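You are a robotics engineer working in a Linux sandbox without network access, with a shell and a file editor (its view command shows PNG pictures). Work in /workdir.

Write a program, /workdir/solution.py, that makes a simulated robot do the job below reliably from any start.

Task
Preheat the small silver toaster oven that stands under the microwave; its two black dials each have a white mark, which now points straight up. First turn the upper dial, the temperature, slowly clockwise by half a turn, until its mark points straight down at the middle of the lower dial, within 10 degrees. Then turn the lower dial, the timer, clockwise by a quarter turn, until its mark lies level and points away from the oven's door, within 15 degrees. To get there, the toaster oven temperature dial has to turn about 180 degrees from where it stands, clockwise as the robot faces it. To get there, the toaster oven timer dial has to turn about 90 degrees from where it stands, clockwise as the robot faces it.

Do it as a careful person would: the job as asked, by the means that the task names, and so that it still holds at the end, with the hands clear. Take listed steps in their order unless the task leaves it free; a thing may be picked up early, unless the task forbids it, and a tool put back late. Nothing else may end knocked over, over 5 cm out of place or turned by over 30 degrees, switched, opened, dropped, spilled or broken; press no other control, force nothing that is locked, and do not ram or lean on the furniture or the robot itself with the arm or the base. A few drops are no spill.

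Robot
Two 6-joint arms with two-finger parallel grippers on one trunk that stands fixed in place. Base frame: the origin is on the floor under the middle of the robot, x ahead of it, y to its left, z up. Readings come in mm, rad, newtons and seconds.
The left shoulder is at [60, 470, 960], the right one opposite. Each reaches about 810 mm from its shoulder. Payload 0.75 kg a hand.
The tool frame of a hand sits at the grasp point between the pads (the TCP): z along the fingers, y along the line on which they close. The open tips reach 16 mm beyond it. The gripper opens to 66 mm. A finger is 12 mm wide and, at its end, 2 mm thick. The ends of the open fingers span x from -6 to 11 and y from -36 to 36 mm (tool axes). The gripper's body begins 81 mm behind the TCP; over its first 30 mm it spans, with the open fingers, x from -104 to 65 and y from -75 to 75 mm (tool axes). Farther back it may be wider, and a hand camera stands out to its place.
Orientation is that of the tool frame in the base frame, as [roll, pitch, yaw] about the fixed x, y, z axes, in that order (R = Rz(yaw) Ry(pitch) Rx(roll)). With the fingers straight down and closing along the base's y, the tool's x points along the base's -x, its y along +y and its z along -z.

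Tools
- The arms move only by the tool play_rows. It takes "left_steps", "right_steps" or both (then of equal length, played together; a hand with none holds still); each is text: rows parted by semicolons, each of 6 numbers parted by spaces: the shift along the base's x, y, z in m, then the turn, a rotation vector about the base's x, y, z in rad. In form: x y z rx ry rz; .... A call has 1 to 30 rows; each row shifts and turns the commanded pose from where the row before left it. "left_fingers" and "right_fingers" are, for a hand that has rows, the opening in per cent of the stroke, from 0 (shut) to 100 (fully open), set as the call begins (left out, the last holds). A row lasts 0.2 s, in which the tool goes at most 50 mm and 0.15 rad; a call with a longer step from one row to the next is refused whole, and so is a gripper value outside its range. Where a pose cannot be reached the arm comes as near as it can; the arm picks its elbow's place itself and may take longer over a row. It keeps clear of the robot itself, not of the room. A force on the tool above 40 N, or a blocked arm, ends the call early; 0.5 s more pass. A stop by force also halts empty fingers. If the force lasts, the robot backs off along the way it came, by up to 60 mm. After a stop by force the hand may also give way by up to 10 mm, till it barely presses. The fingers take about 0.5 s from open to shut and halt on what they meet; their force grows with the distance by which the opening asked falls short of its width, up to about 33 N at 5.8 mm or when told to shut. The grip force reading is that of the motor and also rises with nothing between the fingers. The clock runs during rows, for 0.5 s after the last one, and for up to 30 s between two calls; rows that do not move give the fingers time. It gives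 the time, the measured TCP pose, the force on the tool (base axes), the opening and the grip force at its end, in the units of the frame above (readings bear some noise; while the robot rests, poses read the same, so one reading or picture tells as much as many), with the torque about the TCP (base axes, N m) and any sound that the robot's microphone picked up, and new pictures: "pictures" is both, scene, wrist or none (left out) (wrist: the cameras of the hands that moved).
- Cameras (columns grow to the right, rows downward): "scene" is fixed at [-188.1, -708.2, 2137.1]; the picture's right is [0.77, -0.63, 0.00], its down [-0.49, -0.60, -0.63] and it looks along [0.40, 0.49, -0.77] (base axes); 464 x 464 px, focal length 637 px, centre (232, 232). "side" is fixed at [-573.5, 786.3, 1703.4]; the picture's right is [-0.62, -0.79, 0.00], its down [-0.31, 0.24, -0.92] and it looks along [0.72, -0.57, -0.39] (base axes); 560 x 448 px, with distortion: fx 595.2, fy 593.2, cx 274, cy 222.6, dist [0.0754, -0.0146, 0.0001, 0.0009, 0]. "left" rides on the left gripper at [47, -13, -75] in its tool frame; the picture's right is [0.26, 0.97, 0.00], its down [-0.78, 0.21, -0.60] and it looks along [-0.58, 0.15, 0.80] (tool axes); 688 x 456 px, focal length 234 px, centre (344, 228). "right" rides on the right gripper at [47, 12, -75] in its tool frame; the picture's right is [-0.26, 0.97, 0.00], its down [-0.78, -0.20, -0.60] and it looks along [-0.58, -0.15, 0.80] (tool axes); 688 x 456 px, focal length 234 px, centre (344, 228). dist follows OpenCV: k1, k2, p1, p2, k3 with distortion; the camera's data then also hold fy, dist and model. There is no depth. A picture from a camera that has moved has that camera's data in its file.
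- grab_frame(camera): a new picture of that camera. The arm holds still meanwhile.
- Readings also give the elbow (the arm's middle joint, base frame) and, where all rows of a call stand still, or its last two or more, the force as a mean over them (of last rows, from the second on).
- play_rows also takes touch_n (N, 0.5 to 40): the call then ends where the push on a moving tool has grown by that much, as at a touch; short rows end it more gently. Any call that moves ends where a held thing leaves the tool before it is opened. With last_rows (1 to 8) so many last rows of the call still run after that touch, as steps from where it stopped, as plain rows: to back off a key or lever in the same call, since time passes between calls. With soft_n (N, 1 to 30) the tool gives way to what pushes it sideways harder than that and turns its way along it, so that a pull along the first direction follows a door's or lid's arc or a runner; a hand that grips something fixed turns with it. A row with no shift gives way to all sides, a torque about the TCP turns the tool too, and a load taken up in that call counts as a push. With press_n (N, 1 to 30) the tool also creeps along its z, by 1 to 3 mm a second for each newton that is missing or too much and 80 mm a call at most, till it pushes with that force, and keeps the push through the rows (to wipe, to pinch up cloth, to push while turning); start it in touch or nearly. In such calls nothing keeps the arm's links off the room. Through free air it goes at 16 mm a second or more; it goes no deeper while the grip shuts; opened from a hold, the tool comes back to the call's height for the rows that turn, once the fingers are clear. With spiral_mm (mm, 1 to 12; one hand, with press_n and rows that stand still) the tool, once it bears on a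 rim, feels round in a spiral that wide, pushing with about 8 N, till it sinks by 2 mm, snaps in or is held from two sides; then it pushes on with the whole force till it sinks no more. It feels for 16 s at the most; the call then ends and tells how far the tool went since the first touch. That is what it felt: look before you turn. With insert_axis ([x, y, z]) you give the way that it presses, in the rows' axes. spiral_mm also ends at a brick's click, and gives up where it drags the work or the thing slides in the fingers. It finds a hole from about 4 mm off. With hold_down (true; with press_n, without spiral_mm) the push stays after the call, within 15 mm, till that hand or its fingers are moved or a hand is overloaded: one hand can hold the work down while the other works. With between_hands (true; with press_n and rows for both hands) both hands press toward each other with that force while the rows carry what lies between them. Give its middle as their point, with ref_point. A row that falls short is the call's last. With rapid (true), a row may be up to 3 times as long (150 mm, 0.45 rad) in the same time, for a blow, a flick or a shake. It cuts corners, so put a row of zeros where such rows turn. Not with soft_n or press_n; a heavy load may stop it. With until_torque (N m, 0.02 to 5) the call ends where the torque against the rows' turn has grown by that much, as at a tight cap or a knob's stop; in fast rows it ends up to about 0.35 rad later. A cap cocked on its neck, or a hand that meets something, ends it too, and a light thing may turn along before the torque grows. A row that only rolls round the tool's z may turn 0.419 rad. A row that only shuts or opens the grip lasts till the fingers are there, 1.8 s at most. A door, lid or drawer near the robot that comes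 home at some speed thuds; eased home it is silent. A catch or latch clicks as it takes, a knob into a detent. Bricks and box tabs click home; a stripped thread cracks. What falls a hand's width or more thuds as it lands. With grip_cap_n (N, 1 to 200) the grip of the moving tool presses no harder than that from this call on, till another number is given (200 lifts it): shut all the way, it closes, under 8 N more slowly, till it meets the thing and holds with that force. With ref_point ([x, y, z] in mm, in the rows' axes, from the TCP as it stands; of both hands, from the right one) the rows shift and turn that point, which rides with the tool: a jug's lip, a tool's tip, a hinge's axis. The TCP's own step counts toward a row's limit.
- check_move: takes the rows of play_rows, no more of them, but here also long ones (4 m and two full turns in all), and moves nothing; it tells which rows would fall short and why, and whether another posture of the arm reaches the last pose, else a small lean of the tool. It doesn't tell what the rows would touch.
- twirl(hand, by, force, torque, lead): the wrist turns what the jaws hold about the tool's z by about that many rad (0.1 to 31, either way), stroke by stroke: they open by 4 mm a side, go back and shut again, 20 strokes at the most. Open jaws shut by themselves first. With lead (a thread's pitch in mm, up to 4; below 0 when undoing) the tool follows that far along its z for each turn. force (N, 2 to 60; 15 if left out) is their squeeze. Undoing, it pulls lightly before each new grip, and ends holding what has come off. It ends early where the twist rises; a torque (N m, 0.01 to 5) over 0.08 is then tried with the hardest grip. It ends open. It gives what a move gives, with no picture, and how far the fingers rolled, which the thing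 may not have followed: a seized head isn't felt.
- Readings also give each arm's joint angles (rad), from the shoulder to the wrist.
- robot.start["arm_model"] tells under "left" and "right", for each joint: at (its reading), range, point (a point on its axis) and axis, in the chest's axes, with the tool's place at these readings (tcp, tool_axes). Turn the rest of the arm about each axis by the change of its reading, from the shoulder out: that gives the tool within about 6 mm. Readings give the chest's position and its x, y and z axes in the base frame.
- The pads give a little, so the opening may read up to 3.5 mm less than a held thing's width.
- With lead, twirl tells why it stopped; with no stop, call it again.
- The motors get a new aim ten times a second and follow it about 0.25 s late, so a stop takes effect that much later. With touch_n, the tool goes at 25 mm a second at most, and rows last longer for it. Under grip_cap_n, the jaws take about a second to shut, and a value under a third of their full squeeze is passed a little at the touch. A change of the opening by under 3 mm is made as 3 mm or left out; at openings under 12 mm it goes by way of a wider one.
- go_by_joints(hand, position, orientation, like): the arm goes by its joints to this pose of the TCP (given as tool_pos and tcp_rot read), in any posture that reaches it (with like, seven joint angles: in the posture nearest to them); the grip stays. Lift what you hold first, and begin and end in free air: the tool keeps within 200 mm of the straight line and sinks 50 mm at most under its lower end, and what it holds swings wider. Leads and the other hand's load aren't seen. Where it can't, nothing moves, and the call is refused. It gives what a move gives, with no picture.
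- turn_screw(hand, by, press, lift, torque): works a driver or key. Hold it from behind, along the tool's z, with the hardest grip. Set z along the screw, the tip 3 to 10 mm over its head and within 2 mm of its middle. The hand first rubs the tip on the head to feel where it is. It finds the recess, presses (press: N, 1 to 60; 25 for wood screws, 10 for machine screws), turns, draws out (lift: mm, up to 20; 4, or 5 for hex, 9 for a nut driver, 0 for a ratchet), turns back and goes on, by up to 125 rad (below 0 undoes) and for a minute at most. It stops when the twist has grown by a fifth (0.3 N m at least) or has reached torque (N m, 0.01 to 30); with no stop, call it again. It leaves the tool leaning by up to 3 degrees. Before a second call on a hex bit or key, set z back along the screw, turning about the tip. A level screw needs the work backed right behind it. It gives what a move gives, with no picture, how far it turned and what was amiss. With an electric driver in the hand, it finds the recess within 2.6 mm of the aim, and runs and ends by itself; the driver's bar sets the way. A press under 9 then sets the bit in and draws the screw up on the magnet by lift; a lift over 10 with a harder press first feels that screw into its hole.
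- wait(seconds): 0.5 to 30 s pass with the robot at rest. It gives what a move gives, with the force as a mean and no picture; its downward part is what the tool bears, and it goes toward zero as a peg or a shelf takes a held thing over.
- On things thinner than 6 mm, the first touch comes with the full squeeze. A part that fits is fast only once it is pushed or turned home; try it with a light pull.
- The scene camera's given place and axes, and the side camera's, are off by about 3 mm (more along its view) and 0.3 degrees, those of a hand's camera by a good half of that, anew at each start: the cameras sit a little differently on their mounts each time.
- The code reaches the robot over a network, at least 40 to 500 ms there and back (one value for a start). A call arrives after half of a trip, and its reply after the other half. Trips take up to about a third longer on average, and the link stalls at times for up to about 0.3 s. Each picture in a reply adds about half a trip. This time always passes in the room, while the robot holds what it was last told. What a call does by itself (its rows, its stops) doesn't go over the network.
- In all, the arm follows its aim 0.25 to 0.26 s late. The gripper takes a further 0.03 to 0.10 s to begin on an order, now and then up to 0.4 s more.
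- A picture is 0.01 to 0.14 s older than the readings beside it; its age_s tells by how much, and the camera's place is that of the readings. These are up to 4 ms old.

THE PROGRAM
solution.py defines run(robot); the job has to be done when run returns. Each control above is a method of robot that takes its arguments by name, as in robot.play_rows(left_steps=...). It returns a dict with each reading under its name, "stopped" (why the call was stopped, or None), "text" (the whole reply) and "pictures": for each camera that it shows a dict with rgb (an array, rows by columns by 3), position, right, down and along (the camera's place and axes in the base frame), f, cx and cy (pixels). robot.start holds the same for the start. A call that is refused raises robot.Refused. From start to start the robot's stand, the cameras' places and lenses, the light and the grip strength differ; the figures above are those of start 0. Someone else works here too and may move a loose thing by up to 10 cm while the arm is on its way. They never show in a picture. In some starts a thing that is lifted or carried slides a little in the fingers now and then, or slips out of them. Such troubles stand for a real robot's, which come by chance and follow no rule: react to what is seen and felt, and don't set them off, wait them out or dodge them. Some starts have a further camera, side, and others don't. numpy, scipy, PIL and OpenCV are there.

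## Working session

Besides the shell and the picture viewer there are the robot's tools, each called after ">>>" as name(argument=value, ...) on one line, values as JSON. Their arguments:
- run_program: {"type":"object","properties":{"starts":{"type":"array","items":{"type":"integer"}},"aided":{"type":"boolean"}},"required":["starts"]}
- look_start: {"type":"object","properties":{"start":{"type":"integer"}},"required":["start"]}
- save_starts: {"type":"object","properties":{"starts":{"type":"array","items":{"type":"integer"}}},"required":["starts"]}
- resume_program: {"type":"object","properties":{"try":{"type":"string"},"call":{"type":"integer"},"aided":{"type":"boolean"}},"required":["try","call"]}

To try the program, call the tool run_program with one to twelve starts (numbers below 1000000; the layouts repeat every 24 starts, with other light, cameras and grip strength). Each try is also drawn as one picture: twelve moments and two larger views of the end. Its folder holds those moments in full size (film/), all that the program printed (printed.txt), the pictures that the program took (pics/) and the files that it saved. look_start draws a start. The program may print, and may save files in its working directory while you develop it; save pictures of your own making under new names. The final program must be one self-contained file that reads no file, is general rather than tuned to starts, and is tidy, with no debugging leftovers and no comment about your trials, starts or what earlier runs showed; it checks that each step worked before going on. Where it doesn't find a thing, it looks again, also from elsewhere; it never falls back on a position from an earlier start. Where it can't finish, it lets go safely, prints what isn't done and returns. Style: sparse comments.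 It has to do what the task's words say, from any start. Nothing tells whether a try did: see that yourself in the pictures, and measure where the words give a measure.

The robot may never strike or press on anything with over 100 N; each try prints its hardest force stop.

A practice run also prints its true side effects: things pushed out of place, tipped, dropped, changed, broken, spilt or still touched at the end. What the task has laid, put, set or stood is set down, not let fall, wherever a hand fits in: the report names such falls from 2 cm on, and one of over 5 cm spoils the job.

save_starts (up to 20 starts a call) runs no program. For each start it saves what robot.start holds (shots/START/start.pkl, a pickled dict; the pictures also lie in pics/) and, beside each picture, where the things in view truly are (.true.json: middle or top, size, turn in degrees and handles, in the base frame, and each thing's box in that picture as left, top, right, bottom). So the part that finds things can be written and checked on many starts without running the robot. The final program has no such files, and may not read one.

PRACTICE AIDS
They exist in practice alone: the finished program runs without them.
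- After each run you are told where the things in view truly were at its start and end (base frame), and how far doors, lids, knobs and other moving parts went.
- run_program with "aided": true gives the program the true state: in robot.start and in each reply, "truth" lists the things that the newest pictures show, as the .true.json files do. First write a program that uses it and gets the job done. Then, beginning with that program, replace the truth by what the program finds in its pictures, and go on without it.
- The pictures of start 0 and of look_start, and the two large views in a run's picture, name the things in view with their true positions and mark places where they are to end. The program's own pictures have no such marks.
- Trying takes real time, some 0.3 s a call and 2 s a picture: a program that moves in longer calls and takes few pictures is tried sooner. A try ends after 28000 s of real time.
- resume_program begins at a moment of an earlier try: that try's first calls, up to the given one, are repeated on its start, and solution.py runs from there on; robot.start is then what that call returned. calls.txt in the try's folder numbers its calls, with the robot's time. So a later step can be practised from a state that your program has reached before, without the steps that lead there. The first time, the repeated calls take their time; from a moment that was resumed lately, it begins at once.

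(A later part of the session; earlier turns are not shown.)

```bash
cd /workdir && md5sum solution.py && wc -l solution.py && grep -nE "truth|open\(|pickle|imwrite|\.save|np\.load" solution.py; ls runs | tail -15; cat solution.py
```

```text
1f572f8a11dc0026cc88e4a3ecc7c51d  solution.py
541 solution.py
010_start46
010_start47
010_start48
011_start1200
011_start1201
011_start1202
011_start1203
011_start1204
011_start1205
011_start1206
011_start1207
011_start1208
011_start1209
011_start1210
011_start1211
"""Preheat the toaster oven: temperature dial by half a turn, then timer dial by a quarter turn.

The arm's readings are inexact, so the hand is steered by its own camera:
a model of the two dials is fitted to each picture. Lengths are in mm, angles in rad.
"""
from contextlib import suppress
from dataclasses import dataclass, replace

import cv2
import numpy as np
from scipy.ndimage import map_coordinates, maximum_filter
from scipy.optimize import least_squares
from scipy.spatial.transform import Rotation

DEG = np.pi / 180
X, Y, Z = np.eye(3)

# Panel frame: origin on the face of the upper dial's skirt, x into the oven, z up.
# A dial is a round skirt with a low hub and a raised bar, which bears the mark at one end.
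UPPER, LOWER = 0, 1
NAMES = ("temperature dial", "timer dial")
TARGETS = (180 * DEG, 90 * DEG)
TOLERANCES = (10 * DEG, 15 * DEG)
SPACING = 114.0
SKIRT_RADIUS, SKIRT_HEIGHT = 22.3, 10.0
BAR_HEIGHT = 15.0
MARK_FROM, MARK_TO, MARK_HALF_WIDTH = 5.6, 15.0, 1.26
RIM = np.arange(48) * np.pi / 24
NARROW_SCAN = 15 * DEG

# With its camera below the fingers, the left wrist has the travel for a clockwise half turn.
HAND = "left"
FACING = np.column_stack([-Z, Y, X])
FINGER_OUTLINE = np.array([[13.8, 49.9, -14], [8.8, 33, 16], [-1.4, 33, 16], [-15.7, 36.8, -24]])
GRIP_DISTANCE = 23.3  # from the TCP to the skirt: the fingertips take the bar and clear the hub
GRIP_ROOM = np.array([2.5, 2.0, 1.7])  # along the bar, across it and in depth
STAND_OFF = 70.0
HELD_OPENING = (3.0, 13.0)
FREE_OPENING = 55.0
TURN_PER_ROW = 3 * DEG
GRIP_PLAY = 1 * DEG
SLACK = np.array([0.12, 1.05, 0, 0.45, 0.15, 0.22, 0.2]) * DEG  # half of each joint's dead band
SAG = np.array([0, 1.4, 0, 0, 0.55, 0, 0]) * DEG
MIN_ELBOW = 50 * DEG  # a straighter arm reads its own friction as a large force
MAX_LEAN = 8 * DEG
STILL = np.zeros(6)

# Places to search from: share of the resting hand's y, height above it, downward tilt in degrees.
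LOOKOUTS = ((0.05, -110, 5), (-0.05, -70, 12), (0.2, -110, 2), (0.35, -70, 12), (0.1, 0, 20), (0.55, -30, 10))


class Failed(Exception):
    pass


def turned(vector):
    return Rotation.from_rotvec(vector).as_matrix()


def rotvec(matrix):
    return Rotation.from_matrix(matrix).as_rotvec()


def softened(miss):
    return np.sign(miss) * np.sqrt(np.log1p(miss ** 2))


def on_scale(angle):
    """The same direction, within the range that the dials and the wrist can take."""
    return (angle + 60 * DEG) % (2 * np.pi) - 60 * DEG


# ---------------------------------------------------------------- seeing

@dataclass
class Panel:
    origin: np.ndarray
    axes: np.ndarray
    angles: np.ndarray  # of the marks, clockwise from straight up
    seen: tuple = (False, False)

    def to_base(self, points):
        return self.origin + points @ self.axes.T


def middle(dial):
    return -SPACING * dial * Z


def radial(angle):
    return np.stack([np.zeros_like(angle), -np.sin(angle), np.cos(angle)], -1)


def on_bar(dial, angle, along, across):
    return (middle(dial) - BAR_HEIGHT * X + along[..., None] * radial(angle)
            + across[..., None] * radial(angle + np.pi / 2))


class View:
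    def __init__(self, picture):
        self.picture = picture
        self.position = np.asarray(picture["position"], float)
        self.axes = np.array([picture["right"], picture["down"], picture["along"]], float)
        self.grey = np.asarray(picture["rgb"], np.float32).mean(2)
        self.log = np.log(cv2.GaussianBlur(self.grey, (0, 0), 0.6) + 12)

    def project(self, points):
        p = (points - self.position) @ self.axes.T
        centre = np.array([self.picture["cx"], self.picture["cy"]]) - 0.5
        return centre + self.picture["f"] * p[..., :2] / np.maximum(p[..., 2:], 1.0)

    @staticmethod
    def sample(image, pixels):
        return map_coordinates(image, [pixels[..., 1], pixels[..., 0]], order=1, cval=np.nan)

    def shade(self, points):
        return self.sample(self.log, self.project(points))


def rim_points(view, panel, dial, grow=0.0):
    """The skirt's outline: its foot on the side towards the camera, its face elsewhere."""
    eye = (view.position - panel.origin) @ panel.axes - middle(dial)
    foot = radial(RIM) @ eye > SKIRT_RADIUS
    points = middle(dial) + (SKIRT_RADIUS + grow) * radial(RIM) + SKIRT_HEIGHT * np.outer(foot, X)
    return points, foot


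def mark_points(dial, angle):
    """Points on the mark's edges, and their tangents with the bright side on the left."""
    side = np.linspace(MARK_FROM + 1.3, MARK_TO - 1.3, 8)
    end = np.array([-0.5, 0, 0.5])
    along = np.r_[side, side, [MARK_FROM] * 3, [MARK_TO] * 3]
    across = np.r_[[MARK_HALF_WIDTH] * 8, [-MARK_HALF_WIDTH] * 8, end, end]
    heading = np.repeat([0, np.pi, np.pi / 2, -np.pi / 2], [8, 8, 3, 3])
    return on_bar(dial, angle, along, across), radial(angle + heading)


def find_edges(view, points, tangents, reach):
    """The nearby dark-to-bright edge for each model point: pixel, normal and weight."""
    pixels = view.project(points)
    along = view.project(points + 0.5 * tangents) - pixels
    length = np.linalg.norm(along, axis=1) + 1e-9
    along /= length[:, None]
    normal = np.column_stack([along[:, 1], -along[:, 0]])
    reach = max(1.5, 2 * reach * np.median(length))
    steps = np.arange(-reach - 1, reach + 1.01, 0.25)
    line = pixels[:, None] + normal[:, None] * steps[:, None]
    profile = np.mean([view.sample(view.grey, line + s * along[:, None]) for s in (-0.7, 0, 0.7)], 0)
    profile[np.isnan(profile).any(1)] = 0
    rise = profile[:, 6:] - profile[:, :-6]
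    contrast = rise / ((profile[:, 6:] + profile[:, :-6]) / 2 + 15)
    peak = (rise[:, 1:-1] >= rise[:, :-2]) & (rise[:, 1:-1] > rise[:, 2:])
    contrast, steps = np.where(peak, contrast[:, 1:-1], 0), steps[4:-4]
    best = np.argmax(contrast * (1 - 0.5 * (steps / (reach + 1)) ** 2), 1)
    rows = np.arange(len(best))
    a, b, c = (rise[rows, best + i] for i in range(3))
    offset = steps[best] + 0.25 * np.clip(0.5 * (a - c) / np.minimum(a - 2 * b + c, -1e-6), -1, 1)
    return pixels + normal * offset[:, None], normal, np.clip((contrast[rows, best] - 0.08) / 0.35, 0, 1)


def mount_error(view, position, axes):
    """How far the open fingers appear from their true place, in tool axes, or None."""
    points, tangents = [], []
    for corners in (FINGER_OUTLINE[::-1], FINGER_OUTLINE * [1, -1, 1]):
        for a, b, count in zip(corners, corners[1:], (10, 4, 10)):
            points += list(np.linspace(a, b, count + 2)[1:-1])
            tangents += [axes @ (b - a) / np.linalg.norm(b - a)] * count
    error = np.zeros(3)

    def outline(shift):
        return position + (points + shift) @ axes.T

    def misses(shift):
        return ((view.project(outline(shift)) - edges) * normals).sum(1)

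    for reach in (7.0, 4.0, 2.0, 1.0):
        edges, normals, weights = find_edges(view, outline(error), np.array(tangents), reach)
        error = least_squares(lambda x: np.r_[weights * softened(3 * misses(x) / reach), x / 6], error).x
    return error if np.mean((weights > 0.1) & (np.abs(misses(error)) < 1)) > 0.8 else None


def centre_on_skirts(view, panel, reach):
    """Shift the model to where its outlines part dark skirts from the brighter panel."""
    inner, outer = (panel.to_base(np.vstack([rim_points(view, panel, d, grow)[0][::2]
                                             for d in (UPPER, LOWER)])) for grow in (-2.0, 2.0))
    steps = np.arange(-reach, reach + 0.1, 1.5)
    sideways = np.stack(np.meshgrid([0], steps, steps), -1).reshape(-1, 3)
    ray = panel.to_base(middle(0.5)) - view.position
    shifts = np.vstack([sideways + share * ray for share in (-0.04, -0.02, 0, 0.02, 0.04)])
    contrast = view.shade(outer + shifts[:, None]) - view.shade(inner + shifts[:, None])
    score = np.tanh(np.nan_to_num(contrast) / 0.8).sum(1)
    return replace(panel, origin=panel.origin + shifts[np.argmax(score)])


def scan_mark(view, panel, dial, spread):
    """The angle at which the bar shows a white stripe between darker flanks, or None."""
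    angles = panel.angles[dial] + np.arange(-spread, spread, 2 * DEG)
    along, across = np.meshgrid(np.linspace(MARK_FROM + 1.5, MARK_TO - 1.5, 6),
                                [-2.8, -0.6, 0, 0.6, 2.8], indexing="ij")
    shade = np.nan_to_num(view.shade(panel.to_base(on_bar(dial, angles[:, None, None], along, across))))
    stripe = shade[..., 1:4].mean(-1) - np.maximum(shade[..., 0], shade[..., 4])
    score = np.sort(stripe, 1)[:, :5].mean(1)
    return angles[np.argmax(score)] if score.max() > 0.12 else None


def fit_edges(view, panel, marked, reach, prior, tilt):
    """One robust fit to the edges within reach; also each dial's share of outline and mark found."""
    rims = [rim_points(view, panel, d) for d in (UPPER, LOWER)]

    def model(angles):
        return np.vstack([points for points, _ in rims] + [mark_points(d, angles[d])[0] for d in marked])

    tangents = [radial(RIM + np.pi / 2)] * 2 + [mark_points(d, panel.angles[d])[1] for d in marked]
    trust = np.concatenate([np.where(foot, 0.3, 1.0) for _, foot in rims] + [np.ones(22)] * len(marked))
    edges, normals, weights = find_edges(view, panel.to_base(model(panel.angles)),
                                         np.vstack(tangents) @ panel.axes.T, reach)
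    scale = 0.5 if reach < 1.5 else 1.2

    def moved(x):
        return Panel(panel.origin + x[:3], turned(x[3:6] * DEG) @ panel.axes, panel.angles + x[6:] * DEG)

    def misses(p):
        return ((view.project(p.to_base(model(p.angles))) - edges) * normals).sum(1)

    def residuals(x):
        p = moved(x)
        return np.r_[trust * weights * softened(misses(p) / scale),
                     (p.origin - prior.origin) / 30, rotvec(p.axes @ prior.axes.T) / tilt, x[6:] / 30]

    fitted = moved(least_squares(residuals, np.zeros(8), max_nfev=12).x)
    found = trust * (weights > 0.1) * (np.abs(misses(fitted)) < 1.0)
    parts = np.split(np.arange(len(found)), np.cumsum([len(t) for t in tangents])[:-1])
    shares = [found[part].sum() / trust[part].sum() for part in parts]
    return fitted, shares[:2], dict(zip(marked, shares[2:]))


def fit_panel(view, prior, spreads, tilt):
    """Refine the panel's pose and the marks' angles; spreads and tilt tell how unsure the prior is."""
    panel = centre_on_skirts(view, prior, 27)
    for reach in (3.0, 2.0, 1.2):
        panel = fit_edges(view, panel, [], reach, prior, tilt)[0]
    scans = {d: scan_mark(view, panel, d, spreads[d]) for d in (UPPER, LOWER)}
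    marked = [d for d in scans if scans[d] is not None]
    panel.angles = np.array([scans[d] if d in marked else prior.angles[d] for d in scans])
    for reach in (1.2, 0.9, 0.8):
        panel, outlines, marks = fit_edges(view, panel, marked, reach, prior, tilt)
    panel.seen = tuple(outlines[d] > 0.55 and marks.get(d, 0) > 0.6 for d in (UPPER, LOWER))
    panel.angles = np.where(panel.seen, on_scale(panel.angles), prior.angles)
    return panel


def disc_pairs(view):
    """Guesses at the panel, best first: two dark discs of a dial's size, one above the other."""
    step = 3.0
    drop = round(SPACING / step)
    pairs = []
    for depth in np.geomspace(110, 700, 44):
        half = int(min(1.4 * depth, 480) / step)
        reach = np.arange(-half, half) * step
        right, down = np.meshgrid(reach, reach)
        plane = view.position + np.stack([np.full_like(right, depth), -right, -down], -1)
        shade = cv2.remap(view.log, view.project(plane).astype(np.float32), None, cv2.INTER_LINEAR)

        def ring(radius):
            offsets = np.rint(radius / step * radial(RIM[::3])[:, :0:-1]).astype(int)
            return np.array([np.roll(shade, offset, (0, 1)) for offset in offsets])

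        inner = ring(18)
        contrast = np.sort(np.tanh(ring(28) - inner) * (inner > 2), 0)
        discs = contrast[1:10].mean(0)
        below = maximum_filter(discs, (5, 11))
        score = np.minimum(discs, np.roll(below, -drop, 0))[:-drop - 3]
        for i, j in np.argwhere((discs == maximum_filter(discs, 9))[:-drop - 3] & (score > 0.2)):
            window = np.s_[i + drop - 2:i + drop + 3, max(j - 5, 0):j + 6]
            upper, lower = plane[i, j], plane[window].reshape(-1, 3)[np.argmax(discs[window])]
            gap = upper - lower
            origin = view.position + (upper - view.position) * SPACING / np.linalg.norm(gap)
            pairs.append((discs[i, j] + below[i + drop, j], origin, np.arctan2(-gap[1], gap[2])))
    pairs.sort(key=lambda pair: -pair[0])
    return [(origin, turned(roll * X)) for _, origin, roll in pairs]


def find_panel(view, angles, spreads):
    for origin, axes in disc_pairs(view)[:12]:
        panel = fit_panel(view, Panel(origin, axes, angles), spreads, 4 * DEG)
        if all(panel.seen):
            return panel
    return None


# ---------------------------------------------------------------- moving

class Arm:
    def __init__(self, robot):
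        self.robot = robot
        self.state = robot.start
        self.slack = np.zeros(7)
        self.brightest = robot.start["pictures"][HAND]["rgb"]
        self.mount = None
        model = robot.start["arm_model"][HAND]
        chest, frame = np.array(robot.start["chest position"]), np.array(robot.start["chest axes"])
        self.rest, self.limits = np.array(model["at"]), np.array(model["range"])
        self.points, self.axes = chest + np.array(model["point"]) @ frame, np.array(model["axis"]) @ frame
        self.tcp = chest + np.array(model["tcp"]) @ frame
        self.tool = Rotation.from_matrix((np.array(model["tool_axes"]) @ frame).T).as_matrix()

    @property
    def joints(self):
        return np.array(self.state[HAND + "_joint angles"])

    @property
    def pose(self):
        return (np.array(self.state[HAND + "_tool_pos"]),
                Rotation.from_euler("xyz", self.state[HAND + "_tcp_rot"]).as_matrix())

    @property
    def opening(self):
        return self.state[HAND + "_opening"]

    def forward(self, joints):
        position, axes = self.tcp, self.tool
        turns = turned(self.axes * (joints - self.rest)[:, None])
        for point, turn in zip(self.points[::-1], turns[::-1]):
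            position, axes = point + turn @ (position - point), turn @ axes
        return position, axes

    def inverse(self, position, axes, near):
        def miss(joints):
            p, a = self.forward(joints)
            return np.r_[p - position, 200 * rotvec(a @ axes.T), 0.01 * (joints - near)]

        low, high = self.limits[:, 0] - 1e-3, self.limits[:, 1] + 1e-3
        result = least_squares(miss, np.clip(near, low + 5e-4, high - 5e-4), bounds=(low, high))
        if np.linalg.norm(result.fun) > 2:
            raise Failed("a pose is out of reach")
        return result.x

    def play(self, rows, **options):
        """Play rows of (shift, rotation vector); tells whether they ran to their end."""
        for part in np.array_split(np.array(rows) * [1e-3, 1e-3, 1e-3, 1, 1, 1], (len(rows) + 29) // 30):
            text = ";".join(" ".join(f"{v:.6f}" for v in row) for row in part)
            self.state = self.robot.play_rows(**{HAND + "_steps": text}, **options)
            if self.state["stopped"]:
                self.slack = np.zeros(7)
                return False
        return True

    def step(self, start, end):
        (p0, a0), (p1, a1) = self.forward(start - SAG), self.forward(end - SAG)
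        return np.r_[p1 - p0, rotvec(a1 @ a0.T)]

    def move(self, position, axes, speed=20.0):
        """Go straight to a pose, first taking up the dead band of each joint that reverses."""
        here, facing = self.pose
        start = self.joints
        p, a = self.forward(start)
        shift, turn = position - here, rotvec(axes @ facing.T)
        late = self.inverse(p + 0.85 * shift, turned(0.85 * turn) @ a, start)
        goal = self.inverse(p + shift, turned(turn) @ a, late)
        slack = np.where(np.abs(goal - late) > 0.01 * DEG, np.sign(goal - late) * SLACK, self.slack)
        rows = [self.step(start + self.slack, start + slack) / 3] * 3
        way = self.step(start + slack, goal + slack)
        count = int(max(np.linalg.norm(way[:3]) / speed, np.linalg.norm(way[3:]) / 0.12)) + 2
        self.slack = slack
        return self.play(rows + [way / count] * count + [STILL])

    def roll(self, angle, per_row):
        axis = self.forward(self.joints + self.slack - SAG)[1][:, 2]
        count = int(abs(angle) / per_row) + 1
        self.slack[6] = np.sign(angle * self.axes[6] @ self.tool[:, 2]) * SLACK[6]
        return self.play([np.r_[0, 0, 0, axis * angle / count]] * count + [STILL])

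    def fingers(self, percent):
        return self.play([STILL] * 5, **{HAND + "_fingers": percent})

    def release(self):
        for _ in range(3):
            if self.fingers(100) and self.opening > FREE_OPENING:
                return
        raise Failed("the fingers do not open")

    def view(self):
        """A picture, with the camera's place corrected by where it shows the fingers."""
        picture = self.robot.grab_frame(camera=HAND)["pictures"][HAND]
        if self.mount is None:
            self.brightest = np.maximum(self.brightest, picture["rgb"])
            self.mount = mount_error(View({**picture, "rgb": self.brightest}), *self.pose)
        view = View(picture)
        if self.mount is not None:
            view.position = view.position - self.pose[1] @ self.mount
        return view


# ---------------------------------------------------------------- the job

class Job:
    def __init__(self, robot):
        self.arm = Arm(robot)
        self.rest = self.arm.pose[0]
        self.panel = None
        self.spreads = [NARROW_SCAN, NARROW_SCAN]
        self.lean = np.eye(3)
        self.min_elbow = MIN_ELBOW
        self.grip_distance = GRIP_DISTANCE

    def search(self):
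        """Look for the dials from places that lie no farther ahead than the hand's rest."""
        ahead, side, height = self.rest - 20 * X
        angles = self.panel.angles if self.panel else np.zeros(2)
        self.travel(np.array([ahead, side / 2, height - 30]), FACING)
        for share, rise, dip in LOOKOUTS:
            self.travel(np.array([ahead, share * side, height + rise]), turned(dip * DEG * Y) @ FACING)
            panel = find_panel(self.arm.view(), angles, self.spreads)
            if panel:
                self.panel = panel
                return
        raise Failed("the dials were not found")

    def travel(self, position, axes):
        if not any(self.arm.move(position, axes) for _ in range(2)):
            raise Failed("the arm was stopped on its way")

    def look(self, dial):
        view = self.arm.view()
        panel = fit_panel(view, self.panel, self.spreads, 1.5 * DEG)
        if not panel.seen[dial]:
            panel = find_panel(view, self.panel.angles, self.spreads)
        if panel:
            self.panel = panel
            self.spreads = [NARROW_SCAN if seen else s for seen, s in zip(panel.seen, self.spreads)]
        return panel is not None

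    def pose_at(self, dial, distance, aside=(0, 0)):
        position = self.panel.to_base(middle(dial) + [-self.grip_distance - distance, *aside])
        axes = self.panel.axes @ self.lean @ turned(self.panel.angles[dial] * X) @ FACING
        return position + (self.grip_distance - BAR_HEIGHT) * (self.panel.axes[:, 0] - axes[:, 2]), axes

    def offset(self, dial):
        """Where the grip on the bar lies from the hand: shift and turn, in the hand's axes."""
        position, axes = self.pose_at(dial, 0)
        here, facing = self.arm.pose
        return (position - here) @ facing, rotvec(facing.T @ axes)

    def roll_to(self, angle):
        """Large rolls are made on the spot, the way round that the wrist can go."""
        for _ in range(3):
            camera_side = self.arm.pose[1][:, 0]
            change = angle - on_scale(np.arctan2(camera_side[1], -camera_side[2]))
            if abs(change) < 30 * DEG or self.arm.roll(change, 15 * DEG):
                return
        raise Failed("the wrist was stopped")

    def survey(self, dial):
        """Stand off from a dial and read it, from other places if need be."""
        for lost in (False, True):
            if lost:
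                self.roll_to(0)
                self.search()
            for farther, aside in ((0, (0, 0)), (40, (30, 0)), (40, (-30, 20))):
                self.roll_to(self.panel.angles[dial])
                if self.arm.move(*self.pose_at(dial, STAND_OFF + farther, aside)) and self.look(dial):
                    return
        raise Failed(f"the {NAMES[dial]} could not be read")

    def choose_lean(self, dial):
        """Swing the wrist a little towards the shoulder where the arm would be nearly straight."""
        towards = np.sign(self.panel.origin[1] - self.arm.points[1][1])
        for angle in np.linspace(0, MAX_LEAN, 9):
            self.lean = turned(towards * angle * Z)
            with suppress(Failed):
                if self.arm.inverse(*self.pose_at(dial, 0), self.arm.joints)[3] > self.min_elbow:
                    return

    def reach(self, dial):
        """Bring the open fingers round the bar, looking after each step."""
        self.roll_to(self.panel.angles[dial])
        self.choose_lean(dial)
        for step in range(8):
            if not self.arm.move(*self.pose_at(dial, 0 if step else 30), speed=6 if step else 12):
                self.min_elbow += 4 * DEG
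                return False
            if not self.look(dial):
                return False
            shift, turn = self.offset(dial)
            if np.abs(shift / GRIP_ROOM).max() < (1 if step < 4 else 1.5) and np.abs(turn).max() < 2.5 * DEG:
                return True
        return False

    def stroke(self, dial):
        """Grip the bar, turn it slowly to its target and let go."""
        angle = TARGETS[dial] - self.panel.angles[dial] + self.offset(dial)[1][2]
        self.spreads[dial] = np.pi
        if self.arm.fingers(0) and HELD_OPENING[0] < self.arm.opening < HELD_OPENING[1]:
            before = self.arm.joints[6]
            self.arm.roll(angle + np.sign(angle) * GRIP_PLAY, TURN_PER_ROW)
            self.panel.angles[dial] += np.sign(angle) * abs(self.arm.joints[6] - before)
        if self.arm.opening > HELD_OPENING[1]:  # caught on the hub
            self.grip_distance += 2
        elif self.arm.opening < HELD_OPENING[0]:  # shut in front of the bar, or slipped off it
            self.grip_distance = max(self.grip_distance - 3, GRIP_DISTANCE - 6)
        self.arm.release()

    def miss(self, dial):
        return abs(self.panel.angles[dial] - TARGETS[dial])

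    def set_dial(self, dial):
        self.survey(dial)
        for _ in range(6):
            if self.reach(dial):
                self.stroke(dial)
            self.survey(dial)
            if self.miss(dial) < TOLERANCES[dial] / 2:
                return
        if self.miss(dial) > TOLERANCES[dial]:
            raise Failed(f"the {NAMES[dial]} would not go to its place")

    def withdraw(self):
        self.arm.release()
        here, facing = self.arm.pose
        self.travel(here - np.clip(here[0] - self.rest[0], 0, 100) * X, facing)


def run(robot):
    job = Job(robot)
    to_do = [UPPER, LOWER]
    try:
        job.search()
        while to_do:
            job.set_dial(to_do[0])
            to_do.pop(0)
    except (Failed, robot.Refused) as error:
        print(f"Stopped: {error}.")
    try:
        job.withdraw()
    except (Failed, robot.Refused) as error:
        print(f"The hand may not be clear: {error}.")
    for dial in (UPPER, LOWER):
        if dial in to_do or job.miss(dial) > TOLERANCES[dial]:
            print(f"Not done: the {NAMES[dial]} is not set.")
        else:
            print(f"The {NAMES[dial]} stands at {job.panel.angles[dial] / DEG:.0f} degrees.")
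```

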